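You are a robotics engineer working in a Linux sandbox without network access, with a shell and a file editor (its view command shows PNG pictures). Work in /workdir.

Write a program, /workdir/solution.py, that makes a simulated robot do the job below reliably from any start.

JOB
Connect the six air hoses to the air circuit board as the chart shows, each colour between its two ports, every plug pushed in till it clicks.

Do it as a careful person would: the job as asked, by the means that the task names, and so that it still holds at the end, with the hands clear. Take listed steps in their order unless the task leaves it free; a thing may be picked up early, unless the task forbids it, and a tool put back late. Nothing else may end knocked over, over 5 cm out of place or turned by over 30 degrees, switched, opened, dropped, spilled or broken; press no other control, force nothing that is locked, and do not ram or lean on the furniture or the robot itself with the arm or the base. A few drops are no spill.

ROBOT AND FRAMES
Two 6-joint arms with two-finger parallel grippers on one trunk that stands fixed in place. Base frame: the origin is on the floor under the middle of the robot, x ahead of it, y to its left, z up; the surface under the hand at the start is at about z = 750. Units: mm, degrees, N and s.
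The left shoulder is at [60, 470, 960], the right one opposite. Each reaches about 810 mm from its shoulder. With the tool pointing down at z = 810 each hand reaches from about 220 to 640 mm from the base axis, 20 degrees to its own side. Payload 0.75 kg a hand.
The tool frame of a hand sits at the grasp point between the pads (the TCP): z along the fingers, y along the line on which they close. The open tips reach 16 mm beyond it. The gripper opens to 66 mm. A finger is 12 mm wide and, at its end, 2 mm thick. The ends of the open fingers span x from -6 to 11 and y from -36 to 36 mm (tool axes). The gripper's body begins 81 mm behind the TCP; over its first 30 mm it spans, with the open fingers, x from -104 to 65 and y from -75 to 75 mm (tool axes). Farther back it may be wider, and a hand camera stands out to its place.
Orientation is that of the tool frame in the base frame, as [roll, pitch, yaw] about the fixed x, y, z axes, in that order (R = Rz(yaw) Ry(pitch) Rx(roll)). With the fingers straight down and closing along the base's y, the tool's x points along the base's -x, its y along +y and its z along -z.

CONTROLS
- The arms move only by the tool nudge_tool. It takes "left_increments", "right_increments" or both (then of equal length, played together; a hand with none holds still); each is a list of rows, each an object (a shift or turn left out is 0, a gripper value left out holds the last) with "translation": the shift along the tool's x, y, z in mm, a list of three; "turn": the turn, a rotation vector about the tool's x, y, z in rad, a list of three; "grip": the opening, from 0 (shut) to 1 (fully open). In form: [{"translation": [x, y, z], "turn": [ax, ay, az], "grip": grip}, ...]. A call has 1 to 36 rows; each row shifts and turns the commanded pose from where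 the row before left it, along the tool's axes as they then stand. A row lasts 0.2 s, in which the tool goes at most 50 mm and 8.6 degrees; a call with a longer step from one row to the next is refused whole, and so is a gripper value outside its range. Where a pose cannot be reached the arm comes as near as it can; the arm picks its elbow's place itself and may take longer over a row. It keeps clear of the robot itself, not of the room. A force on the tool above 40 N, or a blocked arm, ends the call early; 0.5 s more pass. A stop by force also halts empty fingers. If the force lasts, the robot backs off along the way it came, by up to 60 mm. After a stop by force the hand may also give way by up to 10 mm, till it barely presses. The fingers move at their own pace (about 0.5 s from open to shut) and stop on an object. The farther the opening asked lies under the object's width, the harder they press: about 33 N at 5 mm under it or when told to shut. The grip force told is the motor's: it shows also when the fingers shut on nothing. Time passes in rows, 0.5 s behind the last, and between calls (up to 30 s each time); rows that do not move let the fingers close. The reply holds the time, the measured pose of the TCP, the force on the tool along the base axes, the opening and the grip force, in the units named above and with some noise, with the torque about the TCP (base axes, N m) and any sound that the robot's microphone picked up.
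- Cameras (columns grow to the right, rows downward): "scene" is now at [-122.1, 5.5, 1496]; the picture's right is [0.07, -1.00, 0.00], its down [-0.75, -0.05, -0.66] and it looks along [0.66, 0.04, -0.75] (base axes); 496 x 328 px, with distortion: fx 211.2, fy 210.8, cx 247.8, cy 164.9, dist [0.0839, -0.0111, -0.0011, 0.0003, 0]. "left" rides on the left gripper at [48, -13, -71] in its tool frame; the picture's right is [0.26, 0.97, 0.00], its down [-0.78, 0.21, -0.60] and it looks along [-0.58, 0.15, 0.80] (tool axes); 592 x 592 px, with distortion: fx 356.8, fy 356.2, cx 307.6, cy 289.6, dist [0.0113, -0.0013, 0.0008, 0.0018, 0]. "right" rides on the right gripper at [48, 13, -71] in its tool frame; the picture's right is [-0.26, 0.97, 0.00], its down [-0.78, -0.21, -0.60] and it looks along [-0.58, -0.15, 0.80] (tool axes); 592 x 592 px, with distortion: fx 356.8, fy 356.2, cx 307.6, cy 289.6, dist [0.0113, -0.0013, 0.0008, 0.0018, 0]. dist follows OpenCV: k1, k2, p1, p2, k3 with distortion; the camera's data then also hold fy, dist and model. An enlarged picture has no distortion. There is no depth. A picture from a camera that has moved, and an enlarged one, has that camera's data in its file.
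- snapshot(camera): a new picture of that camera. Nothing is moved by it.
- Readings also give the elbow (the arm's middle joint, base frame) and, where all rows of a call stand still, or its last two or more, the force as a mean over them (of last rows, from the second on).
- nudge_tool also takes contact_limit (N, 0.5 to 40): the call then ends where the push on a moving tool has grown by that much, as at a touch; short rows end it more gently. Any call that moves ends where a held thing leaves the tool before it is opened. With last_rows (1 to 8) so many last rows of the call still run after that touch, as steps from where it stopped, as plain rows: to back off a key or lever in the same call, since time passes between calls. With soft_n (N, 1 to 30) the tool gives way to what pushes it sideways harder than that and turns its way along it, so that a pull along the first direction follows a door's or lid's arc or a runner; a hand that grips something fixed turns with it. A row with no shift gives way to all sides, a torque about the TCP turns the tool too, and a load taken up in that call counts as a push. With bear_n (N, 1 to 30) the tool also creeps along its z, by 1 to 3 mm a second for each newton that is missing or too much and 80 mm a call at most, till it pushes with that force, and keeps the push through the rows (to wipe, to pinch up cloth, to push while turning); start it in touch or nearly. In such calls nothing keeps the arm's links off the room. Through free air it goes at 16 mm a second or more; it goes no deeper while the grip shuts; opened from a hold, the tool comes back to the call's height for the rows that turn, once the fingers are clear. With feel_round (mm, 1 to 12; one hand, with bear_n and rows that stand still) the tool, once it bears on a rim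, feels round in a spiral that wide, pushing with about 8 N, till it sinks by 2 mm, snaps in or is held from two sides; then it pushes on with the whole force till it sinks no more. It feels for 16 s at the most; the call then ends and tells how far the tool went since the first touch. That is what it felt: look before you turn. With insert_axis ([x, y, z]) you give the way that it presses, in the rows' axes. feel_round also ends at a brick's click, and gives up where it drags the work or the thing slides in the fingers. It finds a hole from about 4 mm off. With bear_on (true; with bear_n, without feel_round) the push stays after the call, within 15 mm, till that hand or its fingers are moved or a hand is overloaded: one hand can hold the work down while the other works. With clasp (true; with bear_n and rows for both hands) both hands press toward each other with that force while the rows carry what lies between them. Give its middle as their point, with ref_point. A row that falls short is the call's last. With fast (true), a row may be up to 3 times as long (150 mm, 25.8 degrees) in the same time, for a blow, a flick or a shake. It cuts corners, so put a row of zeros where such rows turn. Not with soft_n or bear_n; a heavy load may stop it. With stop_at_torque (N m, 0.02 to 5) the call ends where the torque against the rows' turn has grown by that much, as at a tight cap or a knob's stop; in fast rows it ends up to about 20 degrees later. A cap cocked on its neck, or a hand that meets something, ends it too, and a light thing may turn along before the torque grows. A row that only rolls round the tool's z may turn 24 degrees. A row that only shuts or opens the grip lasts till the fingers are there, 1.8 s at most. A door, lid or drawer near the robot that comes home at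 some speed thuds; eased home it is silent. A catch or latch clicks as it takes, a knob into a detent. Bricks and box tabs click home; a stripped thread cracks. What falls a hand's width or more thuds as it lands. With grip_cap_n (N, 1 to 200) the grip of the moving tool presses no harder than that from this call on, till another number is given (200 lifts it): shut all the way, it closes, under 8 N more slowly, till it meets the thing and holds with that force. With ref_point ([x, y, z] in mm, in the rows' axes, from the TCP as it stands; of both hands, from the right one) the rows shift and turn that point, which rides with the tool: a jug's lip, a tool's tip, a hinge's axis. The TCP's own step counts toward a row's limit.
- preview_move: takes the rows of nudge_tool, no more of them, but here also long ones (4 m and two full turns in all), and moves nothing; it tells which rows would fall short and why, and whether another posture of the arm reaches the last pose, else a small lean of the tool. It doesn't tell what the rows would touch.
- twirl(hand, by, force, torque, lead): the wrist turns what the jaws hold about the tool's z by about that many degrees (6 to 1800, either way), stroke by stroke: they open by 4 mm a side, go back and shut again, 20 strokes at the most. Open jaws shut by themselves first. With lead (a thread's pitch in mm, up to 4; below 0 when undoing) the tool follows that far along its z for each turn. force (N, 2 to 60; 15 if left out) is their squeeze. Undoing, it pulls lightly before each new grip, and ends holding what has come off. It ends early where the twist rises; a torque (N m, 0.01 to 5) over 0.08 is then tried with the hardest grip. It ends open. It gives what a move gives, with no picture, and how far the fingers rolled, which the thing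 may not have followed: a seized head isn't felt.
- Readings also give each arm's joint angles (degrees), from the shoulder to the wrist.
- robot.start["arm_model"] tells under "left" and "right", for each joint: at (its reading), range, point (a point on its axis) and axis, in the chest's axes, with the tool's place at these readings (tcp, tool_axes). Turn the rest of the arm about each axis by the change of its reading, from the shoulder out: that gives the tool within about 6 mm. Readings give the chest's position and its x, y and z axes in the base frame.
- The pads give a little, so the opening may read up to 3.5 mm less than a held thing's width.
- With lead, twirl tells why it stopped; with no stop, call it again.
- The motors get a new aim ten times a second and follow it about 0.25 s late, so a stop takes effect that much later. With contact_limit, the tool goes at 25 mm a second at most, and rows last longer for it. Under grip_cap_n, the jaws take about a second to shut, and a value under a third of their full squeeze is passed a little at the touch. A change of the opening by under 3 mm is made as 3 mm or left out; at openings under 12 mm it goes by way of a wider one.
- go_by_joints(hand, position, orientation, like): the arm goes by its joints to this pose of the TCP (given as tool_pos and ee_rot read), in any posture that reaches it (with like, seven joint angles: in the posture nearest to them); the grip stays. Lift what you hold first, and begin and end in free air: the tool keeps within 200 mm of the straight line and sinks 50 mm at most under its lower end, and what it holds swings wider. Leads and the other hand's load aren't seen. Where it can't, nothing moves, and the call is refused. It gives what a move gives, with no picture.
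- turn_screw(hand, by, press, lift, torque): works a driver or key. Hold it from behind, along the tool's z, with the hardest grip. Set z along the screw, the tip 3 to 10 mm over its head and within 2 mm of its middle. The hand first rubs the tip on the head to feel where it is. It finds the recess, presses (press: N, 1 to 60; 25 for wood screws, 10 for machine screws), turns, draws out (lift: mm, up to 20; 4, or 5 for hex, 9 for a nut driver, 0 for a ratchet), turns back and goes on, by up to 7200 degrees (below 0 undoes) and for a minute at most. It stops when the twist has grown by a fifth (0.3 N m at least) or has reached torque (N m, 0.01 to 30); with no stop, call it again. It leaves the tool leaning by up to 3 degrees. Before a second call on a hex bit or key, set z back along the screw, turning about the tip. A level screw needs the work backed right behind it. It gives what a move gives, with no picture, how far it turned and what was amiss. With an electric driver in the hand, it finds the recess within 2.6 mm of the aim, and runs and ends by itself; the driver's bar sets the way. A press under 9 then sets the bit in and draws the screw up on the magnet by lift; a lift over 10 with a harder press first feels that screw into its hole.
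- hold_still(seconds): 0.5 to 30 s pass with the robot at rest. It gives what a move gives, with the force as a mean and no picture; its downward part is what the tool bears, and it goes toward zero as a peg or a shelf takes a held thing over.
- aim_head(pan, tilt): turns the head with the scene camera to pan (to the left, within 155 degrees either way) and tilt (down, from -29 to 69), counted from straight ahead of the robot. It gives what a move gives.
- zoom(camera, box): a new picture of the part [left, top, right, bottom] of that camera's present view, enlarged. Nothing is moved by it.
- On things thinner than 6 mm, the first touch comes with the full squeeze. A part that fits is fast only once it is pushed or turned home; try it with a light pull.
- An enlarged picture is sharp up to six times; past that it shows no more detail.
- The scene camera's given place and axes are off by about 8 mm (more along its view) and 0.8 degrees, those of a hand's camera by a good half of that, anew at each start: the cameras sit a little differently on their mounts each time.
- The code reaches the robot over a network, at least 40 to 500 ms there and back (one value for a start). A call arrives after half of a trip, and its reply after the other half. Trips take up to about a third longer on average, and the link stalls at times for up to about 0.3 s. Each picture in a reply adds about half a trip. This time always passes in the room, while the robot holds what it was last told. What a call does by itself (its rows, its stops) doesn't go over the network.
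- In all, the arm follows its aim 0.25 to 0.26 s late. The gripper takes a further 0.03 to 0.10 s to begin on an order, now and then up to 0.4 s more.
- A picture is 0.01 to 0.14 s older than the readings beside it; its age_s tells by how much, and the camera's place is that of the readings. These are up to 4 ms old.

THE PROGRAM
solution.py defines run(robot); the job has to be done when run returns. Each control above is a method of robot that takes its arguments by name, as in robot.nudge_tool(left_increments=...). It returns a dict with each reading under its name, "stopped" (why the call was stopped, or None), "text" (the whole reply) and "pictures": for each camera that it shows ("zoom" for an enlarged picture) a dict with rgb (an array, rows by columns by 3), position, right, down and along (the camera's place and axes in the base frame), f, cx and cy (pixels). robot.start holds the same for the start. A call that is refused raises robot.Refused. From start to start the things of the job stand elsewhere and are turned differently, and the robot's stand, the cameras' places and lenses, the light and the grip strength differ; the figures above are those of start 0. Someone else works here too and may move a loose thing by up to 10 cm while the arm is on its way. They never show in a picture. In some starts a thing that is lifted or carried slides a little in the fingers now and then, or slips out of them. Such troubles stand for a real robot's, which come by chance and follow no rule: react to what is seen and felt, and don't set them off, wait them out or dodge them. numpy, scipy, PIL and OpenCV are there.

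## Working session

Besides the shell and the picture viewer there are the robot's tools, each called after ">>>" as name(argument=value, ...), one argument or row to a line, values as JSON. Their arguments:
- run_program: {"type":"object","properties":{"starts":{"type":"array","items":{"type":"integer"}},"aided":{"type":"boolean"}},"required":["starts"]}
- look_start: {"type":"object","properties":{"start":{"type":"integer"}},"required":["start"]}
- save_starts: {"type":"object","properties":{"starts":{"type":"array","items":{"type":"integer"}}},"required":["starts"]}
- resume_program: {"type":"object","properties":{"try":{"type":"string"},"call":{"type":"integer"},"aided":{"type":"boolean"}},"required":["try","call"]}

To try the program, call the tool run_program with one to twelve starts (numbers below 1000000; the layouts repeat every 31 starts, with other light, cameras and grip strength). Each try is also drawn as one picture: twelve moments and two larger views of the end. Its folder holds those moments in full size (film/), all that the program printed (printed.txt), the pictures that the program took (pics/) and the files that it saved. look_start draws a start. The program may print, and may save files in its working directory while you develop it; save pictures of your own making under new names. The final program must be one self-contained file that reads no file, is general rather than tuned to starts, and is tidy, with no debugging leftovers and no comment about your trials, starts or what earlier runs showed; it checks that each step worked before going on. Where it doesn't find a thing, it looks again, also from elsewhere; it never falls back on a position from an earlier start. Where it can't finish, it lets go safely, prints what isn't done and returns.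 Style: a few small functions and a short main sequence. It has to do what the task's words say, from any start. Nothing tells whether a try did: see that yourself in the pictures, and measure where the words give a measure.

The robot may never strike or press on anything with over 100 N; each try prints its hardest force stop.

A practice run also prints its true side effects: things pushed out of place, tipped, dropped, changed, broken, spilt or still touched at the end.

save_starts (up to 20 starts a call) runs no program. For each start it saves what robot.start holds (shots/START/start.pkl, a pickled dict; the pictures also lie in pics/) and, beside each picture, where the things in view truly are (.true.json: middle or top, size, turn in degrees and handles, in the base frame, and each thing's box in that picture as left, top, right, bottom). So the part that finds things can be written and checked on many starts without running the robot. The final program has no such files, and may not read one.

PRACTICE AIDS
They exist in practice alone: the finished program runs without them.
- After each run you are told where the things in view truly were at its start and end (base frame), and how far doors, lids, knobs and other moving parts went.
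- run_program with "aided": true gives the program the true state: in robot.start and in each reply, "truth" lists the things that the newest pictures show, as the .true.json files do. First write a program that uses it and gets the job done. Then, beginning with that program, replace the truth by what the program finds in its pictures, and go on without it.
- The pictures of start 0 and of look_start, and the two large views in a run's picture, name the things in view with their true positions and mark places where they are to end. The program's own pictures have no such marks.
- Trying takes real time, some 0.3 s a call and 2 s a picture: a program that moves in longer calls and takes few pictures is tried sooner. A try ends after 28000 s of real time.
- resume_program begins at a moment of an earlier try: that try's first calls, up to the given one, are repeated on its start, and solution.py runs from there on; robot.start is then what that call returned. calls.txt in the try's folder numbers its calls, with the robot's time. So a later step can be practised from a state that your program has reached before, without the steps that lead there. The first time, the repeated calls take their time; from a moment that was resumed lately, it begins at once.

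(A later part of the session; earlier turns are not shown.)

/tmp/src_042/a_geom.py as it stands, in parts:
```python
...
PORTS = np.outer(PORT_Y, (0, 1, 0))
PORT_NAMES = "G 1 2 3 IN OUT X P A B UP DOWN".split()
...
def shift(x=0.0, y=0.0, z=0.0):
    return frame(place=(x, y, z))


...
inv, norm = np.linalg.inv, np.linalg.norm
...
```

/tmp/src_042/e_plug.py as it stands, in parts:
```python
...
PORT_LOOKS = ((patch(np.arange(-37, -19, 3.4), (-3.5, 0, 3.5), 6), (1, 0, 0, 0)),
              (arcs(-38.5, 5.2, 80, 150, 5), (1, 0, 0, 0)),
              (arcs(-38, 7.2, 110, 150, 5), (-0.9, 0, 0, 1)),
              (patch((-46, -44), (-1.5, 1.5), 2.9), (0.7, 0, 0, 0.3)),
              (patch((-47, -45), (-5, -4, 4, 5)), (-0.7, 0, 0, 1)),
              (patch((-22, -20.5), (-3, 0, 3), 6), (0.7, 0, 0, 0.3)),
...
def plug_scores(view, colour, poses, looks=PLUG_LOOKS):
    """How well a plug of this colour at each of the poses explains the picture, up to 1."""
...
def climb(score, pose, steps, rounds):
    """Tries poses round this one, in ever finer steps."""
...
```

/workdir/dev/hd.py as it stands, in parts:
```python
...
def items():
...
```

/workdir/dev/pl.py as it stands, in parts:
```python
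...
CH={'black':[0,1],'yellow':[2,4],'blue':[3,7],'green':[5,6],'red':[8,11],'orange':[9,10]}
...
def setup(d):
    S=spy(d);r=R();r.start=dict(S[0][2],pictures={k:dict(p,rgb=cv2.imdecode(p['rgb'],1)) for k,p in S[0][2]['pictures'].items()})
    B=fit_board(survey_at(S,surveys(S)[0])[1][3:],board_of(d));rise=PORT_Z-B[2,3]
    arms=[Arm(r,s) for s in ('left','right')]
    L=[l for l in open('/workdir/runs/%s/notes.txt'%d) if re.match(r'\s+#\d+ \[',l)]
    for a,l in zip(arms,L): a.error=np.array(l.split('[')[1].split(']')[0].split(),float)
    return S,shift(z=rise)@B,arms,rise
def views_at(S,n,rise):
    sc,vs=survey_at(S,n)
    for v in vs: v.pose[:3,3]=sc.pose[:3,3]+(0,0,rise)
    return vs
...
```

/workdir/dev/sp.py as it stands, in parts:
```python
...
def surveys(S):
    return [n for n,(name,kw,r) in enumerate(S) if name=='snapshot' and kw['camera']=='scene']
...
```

View /workdir/v/m.png

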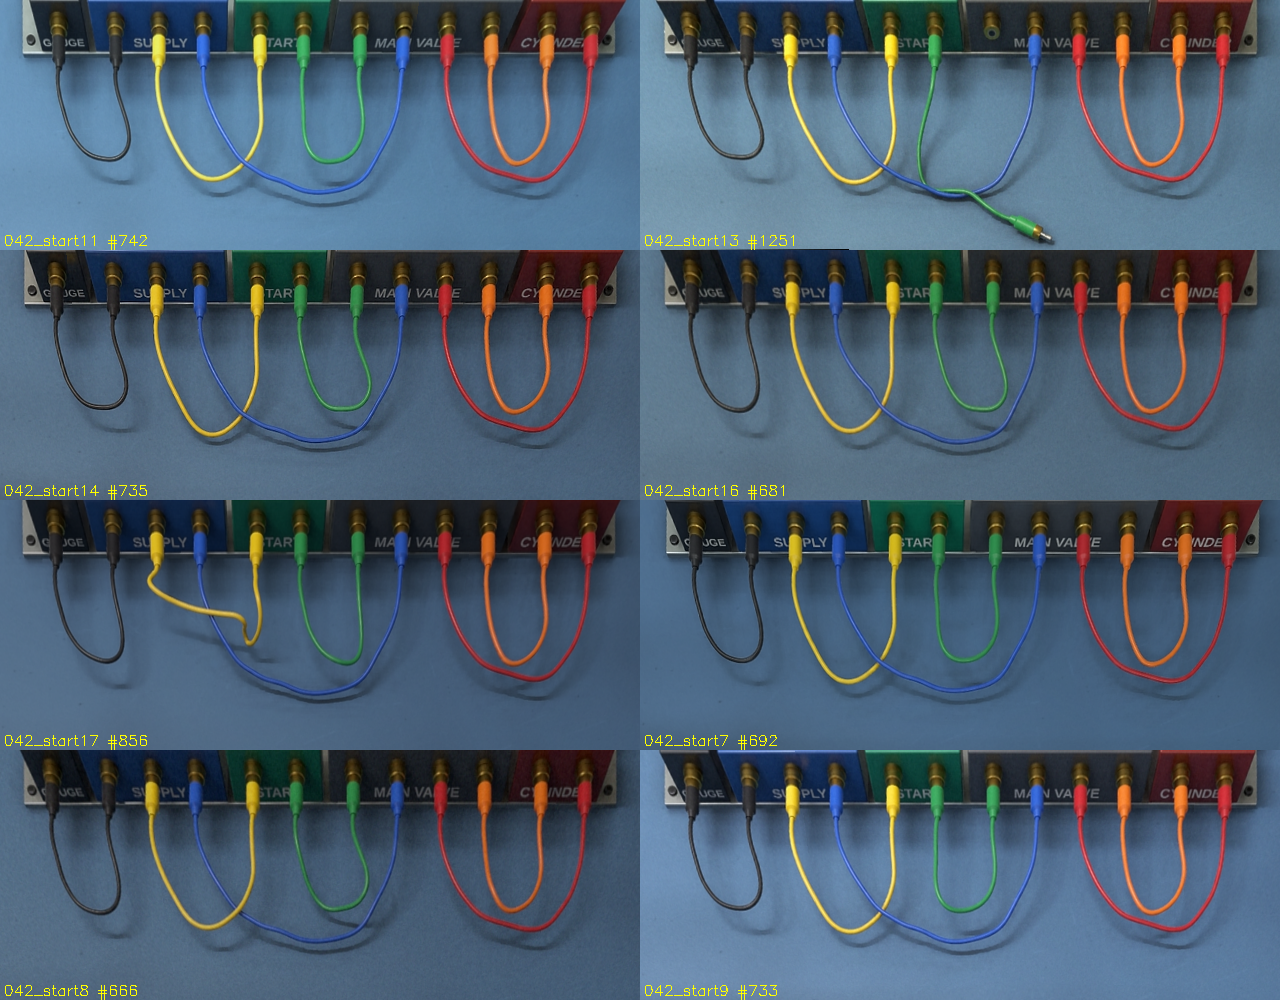

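```bash
cd /workdir && cat > dev/dep.py <<'E'
import sys; sys.path.insert(0,'/workdir/dev')
from pl import *
def depth(views,colour,mouth):
    pose, score = max((climb(lambda tried: plug_scores(view, colour, tried, PORT_LOOKS), mouth @ shift(8),
                             (2.5, 1.2, 0, 0, 0, 0), 5) for view in views), key=lambda found: found[1])
    return (inv(mouth)@pose)[0,3],score
for d in sys.argv[1:]:
    S,B,arms,rise=setup(d);D={p:[] for p in range(12)}
    for n in surveys(S)[2:16]:
        vs=views_at(S,n,rise)
        for c in CH:
            for p in CH[c]:
                x,s=depth(vs[3:],c,B@shift(*PORTS[p]))
                if s>0.08: D[p].append(x)
    print(d,' '.join('%s %.1f%+.1f%+.1f'%(PORT_NAMES[p],v[0],min(v)-v[0],max(v)-v[0]) for p,v in D.items() if v))
    if d.endswith('11'): print(np.array(D[7]))
E
python3 dev/dep.py 042_start11 042_start8 042_start17 042_start9 042_start7 042_start16 040_start4 040_start23
```

```text
042_start11 G 13.2-0.5+0.0 1 12.4+0.0+0.0 2 14.2-0.5+0.0 3 12.5-0.2+0.0 IN 13.8-0.0+0.0 OUT 11.7+0.0+0.0 X 12.7-0.2+0.0 P 12.7-2.3+0.0 A 13.0+0.0+0.0 B 13.6+0.0+0.0 UP 12.7+0.0+0.0 DOWN 13.5-0.5+0.0
[12.7 12.4 10.5 10.5 10.3 10.5 10.5 10.5 10.5 10.5 10.5 10.5 10.5]
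042_start8 G 11.9-0.2+0.8 1 12.7-0.5+0.3 2 13.6-0.0+0.3 3 12.5-0.2+0.0 IN 14.2-0.2+0.0 OUT 12.8-0.5+0.0 X 12.7+0.0+0.2 P 12.4-0.3+0.0 A 12.8+0.0+0.0 B 13.9+0.0+0.0 UP 13.9+0.0+0.5 DOWN 13.6-0.0+0.0
042_start17 G 12.4-0.2+0.3 1 12.8-0.2+0.2 2 14.1-0.5+0.0 3 12.4+0.0+0.2 IN 14.1-0.5+0.0 OUT 12.4+0.0+0.0 P 11.9+0.0+0.3 A 13.2+0.0+0.0 B 13.5-0.2+0.0 UP 13.9+0.0+0.0 DOWN 13.3-0.2+0.0
042_start9 G 13.8-0.8+0.0 1 13.3-0.2+0.2 2 14.6-0.3+0.0 3 12.7-0.0+0.0 IN 14.6-0.3+0.0 OUT 12.7-0.2+0.0 X 12.7+0.0+0.0 P 12.8-0.5+0.0 A 13.5+0.0+0.2 B 13.8+0.0+0.0 UP 13.9-0.3+0.0 DOWN 13.6-0.2+0.0
042_start7 G 13.8-1.4+0.0 1 12.7+0.0+0.6 2 12.5+0.0+0.2 3 12.5-0.2+0.0 IN 14.1-0.6+0.0 OUT 12.5-0.0+0.0 X 12.5-0.2+0.0 P 12.2+0.0+0.0 A 13.0+0.0+0.0 B 13.5+0.0+0.0 UP 14.7-1.7+0.0 DOWN 13.2-0.2+0.0
042_start16 G 12.7-0.5+0.0 1 13.2-0.2+0.2 2 14.2+0.0+0.0 3 12.5-0.2+0.0 IN 14.6-0.2+0.2 OUT 12.5-0.2+0.0 X 13.2+0.0+0.0 P 12.4+0.0+0.2 A 13.5-0.5+0.0 B 13.5-0.0+0.0 UP 14.9-0.8+0.0 DOWN 13.6-0.3+0.0
040_start4 G 13.0-0.5+0.2 1 12.2-0.2+0.6 2 14.1+0.0+0.2 3 12.4+0.0+0.0 IN 15.0-0.5+0.0 OUT 12.4+0.0+0.2 X 12.5+0.0+0.0 P 12.4-0.2+0.0 A 13.6-0.3+0.0 B 14.1+0.0+0.0 UP 13.9+0.0+0.3 DOWN 13.0+0.0+0.3
040_start23 G 12.1-0.0+0.2 1 12.8+0.0+0.0 2 13.5+0.0+0.0 3 12.4-0.5+0.0 IN 13.9-0.2+0.0 OUT 12.1-0.5+0.0 X 12.4+0.0+0.0 P 12.7-0.2+0.0 A 13.0-0.3+0.0 B 14.1-0.2+0.0 UP 12.2+0.0+0.2 DOWN 12.7+0.0+0.8
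```

```bash
cd /workdir && wc -l src/*.py && cat src/g_plan.py
```

```text
   73 src/a_geom.py
   64 src/b_view.py
   78 src/c_board.py
  209 src/d_arm.py
  154 src/e_plug.py
  153 src/f_table.py
  144 src/g_plan.py
  187 src/h_act.py
   43 src/i_job.py
 1105 total


# ---------------------------------------------------------------- the plan

ROLLS = (0, -10, 10, -20, 20, -30, 30)
SKEWS = (0, -28, 28)        # closing fingers turn a plug that lies on the mat by this much
FINGER_POINTS = [(2 + x * (6 - z / 6), 22 - z / 3, z) for x in (-1, 1) for z in range(10, -71, -10)]
BODY_POINTS = [(20, 75, -81), (-20, 75, -81), (65, 30, -81), (55, 28, -58), (-104, 25, -81)]
HAND_POINTS = np.array([(x, side * y, z) for x, y, z in FINGER_POINTS + BODY_POINTS for side in (1, -1)])
FINGER_ROOM = patch(range(-42, -11, 2), [*range(-19, -8, 2), *range(9, 20, 2)])
REVERSED = shift(-27) @ frame(rot("z", 180)) @ shift(27)
Step = collections.namedtuple("Step", "cost colour plug port arm lean hold via goal aside")


def hold_for(tilt):
    """A plug's pose in a hand that has taken it by its body, tipped by `tilt`, the fingertips on the table."""
    hand = frame(tool_turn(tilt))
    hand[2, 3] = -PLUG_RADIUS - apply(hand, FINGERTIP)[2]
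    pad = apply(hand, (2, 0, 0))
    hand[0, 3] = -27 - pad[0] - pad[2] * np.tan(np.radians(tilt))
    return inv(hand)


def obstacles(job, arm, hand):
    """Boxes, as pose and half sizes, round the robot's base plate, the board and the plugs in it."""
    misread = (hand - arm.motor_pose(arm.angles(hand)))[0, 3]
    return [(shift(max(misread, arm.error[6]), 0, 800), (180, 600, 50)), (job.board @ shift(80), (85, 295, 27)),
            (job.board @ shift(80, 205), (70, 95, 82)),
            *((job.board @ shift(-35, PORT_Y[port]), (43, 12, 12)) for port in job.seated)]


def best_lean(arm, plug, hold, boxes, extra=lambda hands: 0):
    """The easiest lean in which to hold a plug at this pose, after its cost for the joints and for hindrances."""
    turns = np.array(list(itertools.product(ROLLS, SKEWS if on_mat(plug) else [0])))
    awkward = ((turns / (11 if on_mat(plug) else 16, 13)) ** 2).sum(1)      # on the mat, a lean makes the hold shallow
    leans = shift(-27) @ frame(rot("xz", turns)) @ shift(27)
    hands = plug @ leans @ inv(hold)
    points = HAND_POINTS @ hands[:, :3, :3].swapaxes(-1, -2) + hands[:, None, :3, 3]
    depths = np.max([(half - abs(apply(inv(pose), points))).min(-1).max(1) for pose, half in boxes], axis=0)
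    costs = 10 * arm.strain(hands) + (depths.clip(0) / 5) ** 2 + awkward + extra(hands)
    return costs.min(), leans[costs.argmin()]


def crowding(paints, colour, plug):
    """The cost of other hoses that lie where the fingers take a plug."""
    others = np.delete(on_map(paints, apply(plug, FINGER_ROOM)), COLOURS.index(colour), axis=1)
    return min(20 * others.max(1).mean(), 4)


def free_spot(job, paints, arm, end, side, distances):
    """The best of some places before its port where this arm can lay a plug down."""
    spots = [job.board @ frame(rot("z", 75 * side), (-distance, PORT_Y[end.port] + y * side, PLUG_RADIUS - PORT_HEIGHT))
             for distance in distances for y in (20, -15, 55)]
    return min(spots, key=lambda spot: int(crowding(paints, end.colour, spot) + 10 * arm.strain(spot @ inv(hold_for(25)))))


def taut_way(job, end, side):
    """The way for a loose hose's first plug, after the cost of where its tail comes to lie."""
    reach, mouth = hose_reach(job.chart[end.colour]), job.board @ shift(*PORTS[end.port])
    start, tail = apply(inv(mouth), [apply(end.plug, BODY), end.tail])[:, :2]
    # Sideways first, to keep the tail off the loops; and over the tail in an arch, since a slack hose shoves others.
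    corner, way = (np.clip(start[0], -220, -100), 30 * side), []
    for point in np.vstack([np.linspace(start, corner, 7)[1:], np.linspace(corner, (-17, 0), 4)[1:3]]):
        span = norm(point - tail)
        tail = point + (tail - point) * min(reach / span, 1)
        way.append((*point, np.clip(max(reach ** 2 - span ** 2, 0) ** 0.5, 80, 220) - PORT_HEIGHT))
    x, y = (-17, 0) + (tail + (17, 0)) * reach / norm(tail + (17, 0))
    edges = (255 - apply(mouth, (x, y, 0))[0], abs(y + PORT_Y[end.port]) - 300)
    return np.maximum(edges, 0).sum() / 6 + max(x + 130, 0) / 40, apply(mouth, way)


def steps_for(job, paints, end, arm):
    """This arm's ways to bring a plug to its port, or to lay it down before it so that an arm can."""
    colour, plug, _, port, tail = end
    other = sum(job.chart[colour]) - port
    side, mouth = np.sign(PORT_Y[port] - PORT_Y[other]), job.board @ shift(*PORTS[port])
    first = other not in job.seated
    aside = free_spot(job, paints, arm, end, side, (195, 170, 220) if first else (175, 150))
    at_tail, via = (0, []) if tail is None else taut_way(job, end, side)
    # How far the plug is to turn, give or take half a turn; any other turn would put a twist in the hose.
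    usual = 0 if first else 110 if side * ((inv(job.board) @ plug)[1, 3] - PORT_Y[other]) > 0 else 190
    ways = ((mouth, np.eye(4), at_tail), (aside, np.eye(4), 10), (aside, REVERSED, 11))
    for tilt, (goal, flip, cost) in itertools.product((15, 25, 35), ways):
        if goal is aside and abs(untwist(inv(plug) @ goal)).max() < 25:
            continue
        hold = hold_for(tilt) @ flip
        boxes = obstacles(job, arm, plug @ inv(hold))
        straight = arm.spin(goal @ inv(hold)) - heading(inv(mouth) @ goal)

        def twisting(hands):
            bend = side * (arm.spin(hands) - straight)
            return 25 * (abs(bend - usual) > 190) + 5 * first * (bend < -30)
        at_plug, lean = best_lean(arm, plug, hold, boxes, twisting)
        at_goal, goal_lean = best_lean(arm, goal, hold, boxes)
        cost += at_plug + at_goal + abs(tilt - 25) / 20 + crowding(paints, colour, plug)
        if first:
            later, _ = best_lean(job.arms[int(side < 0)], job.board @ shift(*PORTS[other]), hold_for(25), boxes)
            cost += min(later, 4)
        if goal is mouth:
            yield Step(cost, colour, plug, port, arm, lean, hold, via, mouth @ goal_lean, aside)
        else:
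            yield Step(cost, colour, plug, port, arm, lean, hold, [], None, aside @ goal_lean)


def lying_over(paints, colour, start, stop):
    """The colours that show on the way along a hose that runs roughly straight between two points."""
    along = np.linspace(start, stop, int(norm(stop - start)) + 2)
    across = np.outer(np.arange(-45, 46), np.cross(stop - start, (0, 0, 1)) / (norm(stop - start) + 1e-6))
    strip = on_map(paints, along[:, None] + across)
    gains = strip[..., COLOURS.index(colour)] + 0.1 * strip.max(-1)
    forth, back = (list(itertools.accumulate(rows, lambda best, row: row + maximum_filter1d(best, 3)))
                   for rows in (gains, gains[::-1]))
    seen = strip[range(len(strip)), np.argmax(np.add(forth, back[::-1]), axis=1)]
    return {other for other, shares in zip(COLOURS, seen.T) if other != colour and shares.max() > 0.6}


def waiting(job, paints, ends, end):
    """How long a plug can wait: hoses are finished one by one, from the board outward and from the top down."""
    if end.tail is None:
        return 0
    bodies = (apply(end.plug, BODY), end.tail)
    covered = lying_over(paints, end.colour, *bodies) & {other.colour for other in ends if other.tail is not None}
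    return 15 - apply(inv(job.board), bodies)[:, 0].max() / 6 + 25 * bool(covered)


def same_plug(one, other):
    return one.colour == other.colour and norm((one.plug - other.plug)[:3, 3]) < 20


def repetition(step, earlier):
    """The cost of trying again what has failed."""
    alike = (step.arm is earlier.arm) * (1 + np.allclose(step.hold, earlier.hold))
    return same_plug(step, earlier) * (3 + alike + 3 * (step.goal is None and earlier.goal is None))


def plan(job, paints, ends):
    """The best next step for these plugs, if there is one."""
    rated = []
    for end in ends:
        wait = waiting(job, paints, ends, end) - 3 * end.score
        rated += [(step.cost + wait + sum(repetition(step, earlier) for earlier in job.failed), step)
                  for arm in job.arms for step in steps_for(job, paints, end, arm) if step.cost < 40]
    note("waits", {e.colour: round(waiting(job, paints, ends, e)) for e in ends[::-1]})
    return min(rated, key=lambda pair: pair[0], default=(0, None))[1]
```

```bash
cd /workdir && cat src/h_act.py src/i_job.py
```

```text
# ---------------------------------------------------------------- taking and plugging in

OPENING = 0.36
PECKS = [(0, 0), *(2.2 * rot("z", angle)[:2, 0] for angle in (90, 330, 210, 30, 150, 270))]
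WIGGLES = ((0, 0), (0, 0), (0, 0.8), (0.8, 0), (-0.8, 0), (0, -0.8), (0, 0.8), (0, 0))


def holding(arm):
    return 8.5 < arm.width < 13.5


def creep(arm, goal):
    return arm.move(goal, pace=15 if norm((goal - arm.pose)[:3, 3]) > 8 else 1.5)


def over(step, plug, height, back=0.0):
    """The hand's pose at this height over its grasp of a plug."""
    return plug @ step.lean @ shift(-back, 0, height) @ inv(step.hold)


def sight_plug(step, close_views):
    """The pose of a step's plug as the hand's camera sees it from close by; None where it isn't as planned."""
    step.arm.move(over(step, step.plug, 50))
    close_views.append(step.arm.look())
    x, y, _ = apply(step.plug, BODY)
    found = find_plugs(close_views[-1], step.colour, (x - 45, x + 45), (y - 45, y + 45))
    note("look", *[(untwist(inv(step.plug) @ p)[[0, 1, 5]], int(100 * s)) for p, s in found])
    plug, _ = max(found, key=lambda candidate: candidate[1], default=(None, 0))
    if plug is not None and abs(untwist(inv(step.plug) @ plug)).max() < 25:
        close_views.clear()
        return plug


def sink(step, plug, heights, pace):
    """Lowers the hand over a plug, height by height; tells whether it did so without coming to rest on something."""
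    for height in heights:
        step.arm.move(over(step, plug, height), pace=pace, free=height > 10)
        if (step.arm.pose - over(step, plug, height))[2, 3] > np.clip(height + 5, 3, 6):
            note("down", height, (inv(over(step, plug, 0) @ step.hold) @ step.arm.pose @ step.hold)[:3, 3], step.arm.reply[step.arm.side + "_force"])
            return False
    return True


def pick(step, plug):
    """Takes a plug from the mat; the fingers come down shut, so that no hose gets between them."""
    arm, plug = step.arm, plug @ shift(-2)
    arm.move(over(step, plug, 45), grip=0)
    if not (sink(step, plug, (35, 28), 15) and arm.grip(OPENING + 0.006 * abs(heading(step.lean)))
            and sink(step, plug, (20, 12), 4)):
        return False
    sink(step, plug, range(6, -15, -4), 3)
    if (arm.pose - over(step, plug, 0))[2, 3] > 8:
        return False
    arm.move(shift(z=-1) @ arm.pose, free=False)
    arm.grip(0)
    note("width", arm.width)
    for place in ((14, 0), (22, 20), (75, 20)) if holding(arm) else ():      # backward, from under other hoses
        arm.move(over(step, plug, *place), pace=15)
    return holding(arm)


def withdraw(arm, hold, line):
    """Draws the held plug straight out of its port."""
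    for force in (6, 12, 16, 20):
        if (inv(line) @ arm.pose @ hold)[0, 3] > 0:
            press(arm, hold, line, -2, -force)
    arm.move(line @ shift(-22) @ inv(hold), pace=8, free=False)


def take_from_port(step):
    """Takes a plug that is in its port but hasn't clicked, and draws it out; tells whether it is held."""
    arm = step.arm
    for height in (40, 25, 15, 7, 0):
        creep(arm, over(step, step.plug, height))
    arm.grip(0)
    note("from port", arm.width)
    if holding(arm):
        withdraw(arm, step.hold, step.plug @ shift(-LOOSE_DEPTH) @ step.lean)
    return holding(arm)


def measure_hold(arm, view, hold):
    """The plug's pose in the hand, or None where it doesn't show or can't be plugged in as it is held."""
    close = arm.look_close(view, apply(arm.pose @ hold, (-27, 0, 0)), 190)
    close.pose = inv(arm.pose) @ close.pose
    score, rough = partial(edge_scores, close, edge_maps(close)), []
    for across in (-1.2, 0, 1.2):
        poses = varied(hold, range(-16, 15), [across], np.arange(-7, 7.1, 0.7), [0], range(-24, 25, 3), [0])
        rough += [climb(score, pose, (0.6, 0.4, 0.4, 0, 1.5, 1), 2) for pose in poses[score(poses).argsort()[-2:]]]
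    found, agreement = trace_edges(close, max(rough, key=lambda fit: fit[1])[0])
    note("held", untwist(inv(hold) @ found)[[0, 1, 2, 4, 5]], round(max(s for _, s in rough), 2), round(agreement, 2), pic=(close, found))
    firm = apply(inv(found), FINGERTIP)[2] < -3 and inv(found)[0, 3] < -21.5
    return found if agreement > 0.48 and firm else None


def press(arm, hold, line, advance, force):
    """Moves the held plug on along a line, with this force behind it."""
    depth = (inv(line) @ arm.pose @ hold)[0, 3]
    arm.follow([arm.angles(line @ shift(depth + advance) @ inv(hold))], free=False, extra=arm.yielding(hold, force))


def enter(arm, hold, line):
    """Brings the tip up to the mouth along this line and presses lightly; tells whether it went in."""
    for gap in (19, 14, 10, 6.5, 4):
        creep(arm, line @ shift(-gap) @ inv(hold))
    arm.clicked = False
    trace = [(inv(line) @ arm.pose @ hold)[:3, 3]]
    for force in (0, 2, 4, 6, 8, 10, 10):
        depth, *across = (inv(line) @ arm.pose @ hold)[:3, 3]
        if depth > 8:
            break
        press(arm, hold, line @ shift(0, *np.multiply(across, depth > 0.5)), 1.5, force)
        trace.append((inv(line) @ arm.pose @ hold)[:3, 3])
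    note("enter", trace[0], trace[min(3, len(trace) - 1)], trace[-1])
    depth, *across = (inv(line) @ arm.pose @ hold)[:3, 3]
    return arm.clicked or depth > 2 and norm(across) < 4.5


def push_home(arm, hold):
    """Pushes ever harder, easing the plug straight in between, till it clicks; tells whether it is fast."""
    line, trace = arm.pose @ hold, []
    for force, wiggle in zip((16, 18, 20, 22, 24, 26, 28, 31), WIGGLES):
        arm.rest(arm.yielding(hold, force, 0, 1))
        trace.append("%d:%.1f,%.1f" % (force, *(inv(line) @ arm.pose @ hold)[:3:2, 3]))
        if arm.clicked or (inv(line) @ arm.pose @ hold)[0, 3] > 9:
            break
        press(arm, hold, line @ shift(0, *wiggle), 0.5, 8)
    arm.rest()
    home = arm.pose @ hold
    arm.rest(arm.yielding(hold, -6))
    note("push", *trace, arm.clicked, "pull", (inv(home) @ arm.pose @ hold)[0, 3].round(1))
    fast = arm.clicked and (inv(home) @ arm.pose @ hold)[0, 3] > -2
    if fast:
        arm.rest(arm.yielding(hold, 12))
        arm.rest()
    return fast


def plug_in(step, board):
    """Sights the port and the held plug from close by and plugs it in; tells whether it is home."""
    arm, hold = step.arm, step.hold
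    for via, pecks in ((step.via, PECKS[:2]), ((), PECKS[:4]), ((), PECKS[:1] + PECKS[4:])):
        turn = (step.goal @ inv(hold))[:3, :3]
        arm.move(frame(turn, step.goal[:3, 3] - turn @ (0, -22 * arm.sign, 70)), pace=25, via=via)
        view = arm.look()
        arm.calibrate(view, *sight_ports(view, board, 8))
        if not holding(arm) or (hold := measure_hold(arm, view, hold)) is None:
            return False
        arm.move(step.goal @ shift(-27, 0, 20) @ inv(hold))
        for across in pecks:
            line = shift(z=0.6) @ step.goal @ shift(0, *across)
            entered = holding(arm) and enter(arm, hold, line)
            if entered and push_home(arm, hold):
                return True
            withdraw(arm, hold, line)
            if entered or not holding(arm):
                break
    return False


def lay_down(step):
    """Lays the held plug on the mat before its port."""
    for height in (70, 3):
        step.arm.move(shift(z=height) @ step.aside @ inv(step.hold), pace=20, free=False)


def let_go(arm):
    arm.grip(OPENING)
    arm.move(arm.pose @ shift(z=-25), pace=15, free=False)
    arm.move(shift(z=80) @ arm.pose)
    park(arm)


def carry_out(job, step):
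    """Takes a plug to its port, or else lays it down; tells whether it is home."""
    step.arm.move(shift(z=80) @ over(step, step.plug, 50), pace=45, grip=OPENING)
    if on_mat(step.plug):
        held = (plug := sight_plug(step, job.close_views)) is not None and pick(step, plug)
    else:
        held = take_from_port(step)
    home = held and step.goal is not None and plug_in(step, job.board)
    if holding(step.arm) and not home:
        lay_down(step)
    let_go(step.arm)
    return home


# ---------------------------------------------------------------- the job

MOST_STEPS = 36


def next_step(robot, job):
    """Looks at the table and plans a step; None where none is left or found."""
    views = survey(robot, job.rise)[1]
    ends = [end for end in open_ends(job, views + job.close_views)
            if end.score > 0.22 or not any(same_plug(end, earlier) for earlier in job.failed)]
    if len(job.seated) == len(PORTS):
        return None
    paints = map_paints(views)
    begun = {colour for colour, ports in job.chart.items() if len(job.seated & set(ports)) == 1}
    step = plan(job, paints, ends)
    if step is None or begun - {end.colour for end in ends}:
        note("search", step and step.cost)
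        step = plan(job, paints, open_ends(job, views + search_by_hand(job.arms)))
    note_step(robot, step, job)
    return step


def run(robot):
    arms = [Arm(robot, side) for side in ("left", "right")]
    for arm in arms:
        park(arm)
    found = find_board(robot)
    if not (found and all(calibrate_at_board(arm, found[0]) or calibrate_at_board(arm, found[0]) for arm in arms)):
        print("Not done: no hose is connected, as the board or its chart could not be made out.")
        return
    job = Job(arms, *found, set(), [], [])
    for count in itertools.count():
        step = next_step(robot, job)
        if step is None or count == MOST_STEPS:
            break
        if carry_out(job, step):
            job.seated.add(step.port)
        else:
            job.failed.append(step)
    left = [name for port, name in enumerate(PORT_NAMES) if port not in job.seated]
    print("Not done: no plug has clicked in " + ", ".join(left) if left else "All six hoses are connected.")
```

```bash
cd /workdir && cat src/f_table.py
```

```text
# ---------------------------------------------------------------- the table

MAT_BOUNDS = np.array([(150, 620), (-520, 520)])
LOOSE_DEPTH = 8.0       # of a plug that is in its port but has not clicked; one that has is 5 mm deeper
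Job = collections.namedtuple("Job", "arms board chart rise seated failed close_views")
End = collections.namedtuple("End", "colour plug score port tail")


def on_mat(plug):
    return plug[2, 3] < TABLE_Z + PORT_HEIGHT / 2


def park(arm):
    arm.move(frame(DOWN, (330, 400 * arm.sign, 1100)), pace=45)
    arm.reset()


def enlarge(robot, scene, points):
    pixels = scene.project(points.reshape(-1, 3))
    box = [*pixels.min(0).tolist(), *pixels.max(0).tolist()]
    view = View(robot.zoom(camera="scene", box=box)["pictures"]["zoom"], scene.mat)
    view.pose[:3, 3] = scene.pose[:3, 3]
    return view


def survey(robot, rise=0.0):
    """The scene camera's view and six enlarged parts of it that cover the mat, the farther ones last."""
    scene = View(robot.snapshot(camera="scene")["pictures"]["scene"])
    scene.pose[2, 3] += rise
    return scene, [enlarge(robot, scene, grid((x - 130, x + 130), (y - 180, y + 180), TABLE_Z + PLUG_RADIUS))
                   for x in (290, 490) for y in (320, 0, -320)]


def read_chart(robot, scene, board):
    """Each colour's two ports, from the lines that run down from the ports' names on the chart; or None."""
    plane = grid(0, np.arange(330, -330, -1.0), np.arange(130, 290, 2.0))
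    plane[..., 0] = 130 + 0.55 * plane[..., 2]
    plane = apply(board, plane)
    seen = cv2.blur(enlarge(robot, scene, plane).colours(plane), (7, 2)) + 0.01
    ink = 1 - seen / np.minimum(np.roll(seen, 7, axis=0), np.roll(seen, -7, axis=0))
    combs = np.int32(np.arange(230, 430)[:, None, None] - np.outer(np.arange(0.6, 0.86, 0.004), PORT_Y)).reshape(-1, 12)
    scores = np.sqrt(ink.max(-1).clip(0))[combs].prod(1)
    comb, row = np.unravel_index(scores.argmax(), scores.shape)
    lines = ink[combs[comb], row]
    paints = np.repeat([1 - np.divide(PAINT[colour], PAINT["white"]) for colour in COLOURS], 2, axis=0)
    likeness = paints @ lines.T / np.outer(norm(paints, axis=1), norm(lines, axis=1))
    slots, ports = linear_sum_assignment(-likeness)
    note("chart", lines.max(1).min().round(2), likeness[slots, ports].min().round(3), np.sort(ports.reshape(6, 2)).ravel())
    if lines.max(1).min() > 0.2 and likeness[slots, ports].min() > 0.9:
        return dict(zip(COLOURS, ports.reshape(6, 2).tolist()))


def find_board(robot):
    """The board's pose, the chart, and how much higher the scene camera is than told; or None."""
    for pan, tilt in ((0, 52), (0, 46), (8, 50), (-8, 50)):
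        robot.aim_head(pan=pan, tilt=tilt)
        scene, views = survey(robot)
        board = fit_board(views[3:], fit_board(views[3:], match_blocks(scene, shift(550, 0, PORT_Z), 150)))
        note("board", board[:3, 3], heading(board), len(open_ports(views, board)))
        if len(open_ports(views, board)) >= 8 and (chart := read_chart(robot, scene, board)):
            rise = PORT_Z - board[2, 3]
            return shift(z=rise) @ board, chart, rise


def open_ports(views, board):
    return {int(norm(mouth - PORTS, axis=1).argmin()) for view in views[3:] for mouth in find_mouths(view, board, 6)
            if norm(mouth - PORTS, axis=1).min() < 6}


def depth_in_port(views, board, colour, port):
    """How deep a plug of this colour is in a port; None where none shows."""
    mouth = board @ shift(*PORTS[port])
    pose, score = max((climb(lambda tried: plug_scores(view, colour, tried, PORT_LOOKS), mouth @ shift(LOOSE_DEPTH),
                             (2.5, 1.2, 0, 0, 0, 0), 2) for view in views[3:6]), key=lambda found: found[1])
    return (inv(mouth) @ pose)[0, 3] if score > 0.08 else None


def loose_plugs(views, colour, board):
    """The plugs of this colour that lie before the board, each as the view that shows it best has it."""
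    found = sorted((plug for view in views for plug in find_plugs(view, colour, *MAT_BOUNDS)), key=lambda plug: -plug[1])
    bodies = [apply(inv(board) @ pose, BODY) for pose, _ in found]
    return [(pose, score) for rank, ((pose, score), body) in enumerate(zip(found, bodies))
            if score > 0.15 and body[0] < -8 and all(norm(body - better) > 20 for better in bodies[:rank])]


def hose_reach(ports):
    """From body to body of the plugs of the hose for these ports."""
    return 185 + 0.86 * np.ptp(PORT_Y[ports])


def open_ends(job, views):
    """Strikes off ports whose plugs are out again; gives the plugs that are not home, once for each possible port."""
    ends, empty = [], open_ports(views[:6], job.board)
    for colour, ports in job.chart.items():
        depths = {port: depth_in_port(views, job.board, colour, port) for port in ports}
        job.seated.difference_update(port for port in ports if port in empty or (depths[port] or 99) < LOOSE_DEPTH + 2)
        wanted = [port for port in ports if port not in job.seated]
        ends += [End(colour, job.board @ shift(depths[port], PORT_Y[port]), 0.3, port, None)
                 for port in wanted if depths[port]]
        plugs = loose_plugs(views, colour, job.board) if wanted else []
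        for pose, score in plugs:
            tail = next((other for other, _ in plugs if other is not pose), pose @ shift(-hose_reach(ports)))
            loose = wanted == ports and not any(depths.values())
            ends += [End(colour, pose, score, port, apply(tail, BODY) if loose else None)
                     for port in wanted if not depths[port] or len(wanted) == 1]
    return ends


def map_paints(views):
    """The shares of the six colours on the mat, seen from above in steps of a millimetre."""
    plane = grid(*(np.arange(*bounds) for bounds in MAT_BOUNDS), TABLE_Z + 3)
    return np.max([cv2.remap(view.shares[..., :6], view.project(plane).astype(np.float32), None, cv2.INTER_LINEAR)
                   for view in views], axis=0)


def on_map(layers, points):
    cells = np.int32(points[..., :2] - MAT_BOUNDS[:, 0]).clip(0, np.array(layers.shape[:2]) - 1)
    return layers[cells[..., 0], cells[..., 1]]


def search_by_hand(arms):
    """Views of the mat from both hands, also of the strip that the robot hides from its head."""
    views = []
    for arm in arms:
        for x, y in ((390, 330), (390, 110), (250, 60), (250, 220), (250, 380)):
            arm.move(frame(DOWN, (x, y * arm.sign, 900)), pace=45, grip=1)
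            views.append(arm.look())
        park(arm)
    return views


def calibrate_at_board(arm, board):
    """Learns an arm's errors from four views of the ports and of its own fingertips."""
    sign, pictures = arm.sign, []
    for place, turn in (((-190, 100 * sign, 100), (30, 0, 0)), ((-130, 170 * sign, 120), (15, 0, 0)),
                        ((-100, 40 * sign, 50), (35, -20 * sign, 0)), ((-80, 220 * sign, 45), (25, 0, -20 * sign))):
        arm.move(board @ frame(tool_turn(*turn), place), grip=1)
        view = arm.look()
        pictures.append(view.rgb)
        if arm.sightings:
            arm.calibrate(view, *sight_ports(view, board, 19))
        elif 4 <= len(mouths := find_mouths(view, board, 70)) <= 12:
            ports = name_mouths(view, board, mouths)
            arm.calibrate(view, apply(board, PORTS[ports]), view.project(apply(board, mouths)))
    view.rgb = np.max(pictures, axis=0)
    points, pixels, scores = finger_corners(view, arm.mount)
    note("fingers", scores * 100)
    arm.calibrate(view, points[scores > 0.6], pixels[scores > 0.6], in_hand=True)
    note(arm.error)
    park(arm)
    return len(arm.sightings) >= 3
```

```bash
cd /workdir && cat src/a_geom.py src/b_view.py src/c_board.py
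```

```text
import collections
import contextlib
import itertools
from functools import cached_property, partial

import cv2
import numpy as np
from scipy.ndimage import maximum_filter1d
from scipy.optimize import least_squares, linear_sum_assignment
from scipy.spatial.transform import Rotation

TABLE_Z = 750.0

# The board's frame: origin amid the port mouths, x into the ports, y to the left, z up.
PORT_Y = np.array([255, 201, 159, 117, 63, 21, -33, -75, -117, -159, -213, -255.0])
PORTS = np.outer(PORT_Y, (0, 1, 0))
PORT_NAMES = "G 1 2 3 IN OUT X P A B UP DOWN".split()
PORT_HEIGHT = 42.0
PORT_Z = TABLE_Z + PORT_HEIGHT
BLOCKS = ((0, 0, (0.5, 0.4, 0.33)), (1, 3, (0.5, 0.75, 1.1)), (4, 5, (0.45, 1.1, 0.7)),
          (6, 9, (1.0, 0.85, 0.75)), (10, 11, (1.7, 0.4, 0.3)))
FACE_X, TOP_Z = 12.0, 21.0


# ---------------------------------------------------------------- geometry

def rot(axes, degrees):
    return Rotation.from_euler(axes, degrees, degrees=True).as_matrix()


def frame(turn=np.eye(3), place=(0, 0, 0)):
    pose = np.tile(np.eye(4), np.shape(turn)[:-2] + (1, 1))
    pose[..., :3, :3], pose[..., :3, 3] = turn, place
    return pose


def shift(x=0.0, y=0.0, z=0.0):
    return frame(place=(x, y, z))


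def twist(six):
    """The pose given by three shifts (mm) and a rotation vector (degrees)."""
    return frame(Rotation.from_rotvec(six[..., 3:], degrees=True).as_matrix(), six[..., :3])


def untwist(pose):
    return np.r_[pose[:3, 3], Rotation.from_matrix(pose[:3, :3]).as_rotvec(degrees=True)]


def apply(pose, points):
    return np.asarray(points, float) @ pose[:3, :3].T + pose[:3, 3]


def grid(xs, ys, zs):
    """All combinations of the coordinates; an axis given as one number is dropped."""
    return np.stack(np.meshgrid(xs, ys, zs, indexing="ij"), -1).squeeze()


def heading(pose):
    return np.degrees(np.arctan2(pose[1, 0], pose[0, 0]))


def wrap(degrees):
    return (degrees + 180) % 360 - 180


inv, norm = np.linalg.inv, np.linalg.norm
DOWN = np.diag([-1.0, 1.0, -1.0])


def tool_turn(tilt, roll=0.0, yaw=0.0):
    """The hand's turn with its fingers down, tipped forward by `tilt` and leaning to the right by `roll`."""
    return rot("z", yaw) @ rot("x", roll) @ rot("y", -tilt) @ DOWN


# ---------------------------------------------------------------- pictures

class View:
    """A picture with its camera's pose; colours are given relative to the mat's."""

    def __init__(self, picture, mat=None):
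        axes = np.array([picture[k] for k in ("right", "down", "along")]).T
        self.pose = frame(Rotation.from_matrix(axes).as_matrix(), picture["position"])
        self.focal = np.array([picture["f"], picture.get("fy", picture["f"])])
        self.centre = np.array([picture["cx"], picture["cy"]])
        self.dist = picture.get("dist", np.zeros(5))
        self.rgb = picture["rgb"].astype(np.float32) + 6
        self.mat = self.mat_colour() if mat is None else mat
        self.rgb /= self.mat.astype(np.float32)

    def mat_colour(self):
        red, green, blue = cv2.blur(self.rgb, (5, 5)).reshape(-1, 3).T
        bluish = (red < 0.9 * green) & (red > 0.62 * green) & (blue > 1.07 * green) \
            & (blue < 1.42 * green) & (green > 60)
        return np.median(self.rgb.reshape(-1, 3)[bluish], axis=0)

    @cached_property
    def shares(self):
        return shares(self.rgb)

    def project(self, points):
        local = (points - self.pose[:3, 3]) @ self.pose[:3, :3]
        x, y = np.moveaxis(local[..., :2] / np.maximum(local[..., 2:], 1e-3), -1, 0)
        k1, k2, p1, p2, _ = self.dist
        r2 = np.minimum(x * x + y * y, 4)
        gain = 1 + k1 * r2 + k2 * r2 * r2 + 2 * (p1 * y + p2 * x)
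        return np.stack([x * gain + p2 * r2, y * gain + p1 * r2], -1) * self.focal + self.centre

    def at(self, pixels):
        """Colours at a table of pixels; zero outside the picture."""
        return cv2.remap(self.rgb, np.clip(pixels, -9, 9999).astype(np.float32), None, cv2.INTER_LINEAR)

    def colours(self, points):
        return self.at(self.project(points))


def brassiness(rgb):
    return np.maximum(rgb[..., :2].min(-1) - rgb[..., 2], 0) / (rgb.sum(-1) + 0.1)


def chroma(rgb):
    """Colour without brightness; the mat and all outside the picture are at zero."""
    return (rgb - rgb.mean(-1, keepdims=True)) / (rgb.sum(-1, keepdims=True) + 0.1)


def peak(values, index):
    """The place of a maximum between its neighbours in a row of values."""
    before, top, after = values[index - 1:index + 2]
    return index + 0.5 * (before - after) / min(before - 2 * top + after, -1e-9)


def solve(residuals, start, spread, scale):
    """Robust least squares that keeps within about `spread` of zero where the data say nothing."""
    def both(x):
        misses = residuals(x) / scale
        return np.r_[np.sign(misses) * np.sqrt(np.log1p(misses ** 2)), x / spread]
    return least_squares(both, start, x_scale=spread, method="lm", max_nfev=120).x


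# ---------------------------------------------------------------- the board

def match_blocks(view, guess, reach):
    """The board's pose from the row of coloured blocks."""
    step, (half_x, half_y) = 3.0, (45, 300)
    xs, ys = (np.arange(-half, half + 1, step) for half in (half_x, half_y))
    model = np.ones((len(xs), len(ys), 3), np.float32)
    for first, last, colour in BLOCKS:
        model[np.ix_(abs(xs) < 34, (ys < PORT_Y[first] + 24) & (ys > PORT_Y[last] - 24))] = colour
    best = (-1, guess)
    for yaw in np.arange(-12, 13, 1.5):
        pose = guess @ frame(rot("z", yaw))
        seen = view.colours(apply(pose, grid(np.arange(-half_x - reach, half_x + reach + 1, step) + 12,
                                             np.arange(-half_y - reach, half_y + reach + 1, step), TOP_Z)))
        scores = cv2.matchTemplate(chroma(seen), chroma(model), cv2.TM_CCORR_NORMED)
        _, score, _, (col, row) = cv2.minMaxLoc(scores)
        if score > best[0]:
            best = (score, pose @ shift(row * step - reach, col * step - reach))
    return best[1]


def find_mouths(view, board, reach):
    """The empty mouths that show within `reach` of the row of ports, as points in the board's frame."""
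    step = 0.25
    across = np.arange(-5.25, 5.3, step)
    ring = np.clip(np.hypot(*np.meshgrid(across, across)) - 3.3, 0, 1).astype(np.float32)
    plane = grid(0, *(np.arange(-half, half, step) for half in (265 + reach, 6 + reach)))
    brass = brassiness(view.colours(apply(board, plane)))
    scores = cv2.matchTemplate(brass, ring, cv2.TM_CCOEFF) / (ring.size * ring.var())
    scores = np.clip(scores / 0.06, 0, 1) * cv2.matchTemplate(brass, ring, cv2.TM_CCOEFF_NORMED)
    tops = (scores > 0.72) & (scores == cv2.dilate(scores, np.ones((41, 41))))
    return in_line(np.array([plane[0, 0] + (0, peak(scores[:, col], row) * step + 5.25, peak(scores[row], col) * step + 5.25)
                             for row, col in np.argwhere(tops[1:-1, 1:-1]) + 1]).reshape(-1, 3))


def in_line(mouths):
    """The largest set of these points that lie in one nearly level row."""
    rows = [abs(np.cross(mouths - first, last - first)[:, 0]) < 2 * norm(last - first)
            for first, last in itertools.combinations(mouths, 2) if abs(last - first)[2] < 0.25 * norm(last - first)]
    return mouths[max(rows, key=sum)] if rows else mouths[np.argsort(abs(mouths[:, 2]))[:1]]


def name_mouths(view, board, mouths):
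    """Which ports these mouths are, told by their spacing and by their blocks' colours."""
    around = np.array([(FACE_X, y, z) for y in (-17, -13, 13, 17) for z in (-4, 2, 8)])
    faces = chroma(np.median(view.colours(apply(board, mouths[:, None] + around)), axis=1))
    blocks = chroma(np.array([c for first, last, c in BLOCKS for _ in range(first, last + 1)]))
    unlike = np.minimum(norm(faces[:, None] - blocks, axis=-1) / 0.06, 3) ** 2

    def cost(ports):
        stretch, slide = np.polyfit(PORT_Y[ports], mouths[:, 1], 1)
        misses = mouths[:, 1] - slide - stretch * PORT_Y[ports]
        return (misses @ misses / 4 + ((stretch - 1) / 0.12) ** 2 + unlike[range(len(ports)), ports].sum()
                + (np.mean(mouths[:, 1] - PORT_Y[ports]) / 30) ** 2)
    return min((list(ports)[::-1] for ports in itertools.combinations(range(12), len(mouths))), key=cost)


def sight_ports(view, board, reach):
    """The empty ports that show near their places: their points in the base frame and their pixels."""
    mouths = find_mouths(view, board, reach)
    gaps = norm(mouths[:, None] - PORTS, axis=-1)
    near = gaps.min(1, initial=99) < reach
    return apply(board, PORTS[gaps[near].argmin(1)]), view.project(apply(board, mouths[near]))


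def fit_board(views, board):
    """The board's pose, height included, from the ports in these views."""
    seen = [(view, *sight_ports(view, board, 20)) for view in views]

    def moved(x):
        return board @ twist(np.r_[x[:3], 0, 0, x[3]])

    def misses(x):
        return np.concatenate([view.project(apply(moved(x) @ inv(board), points)) - pixels
                               for view, points, pixels in seen]).ravel()
    return moved(solve(misses, np.zeros(4), np.array([50, 50, 50, 5]), 4))
```

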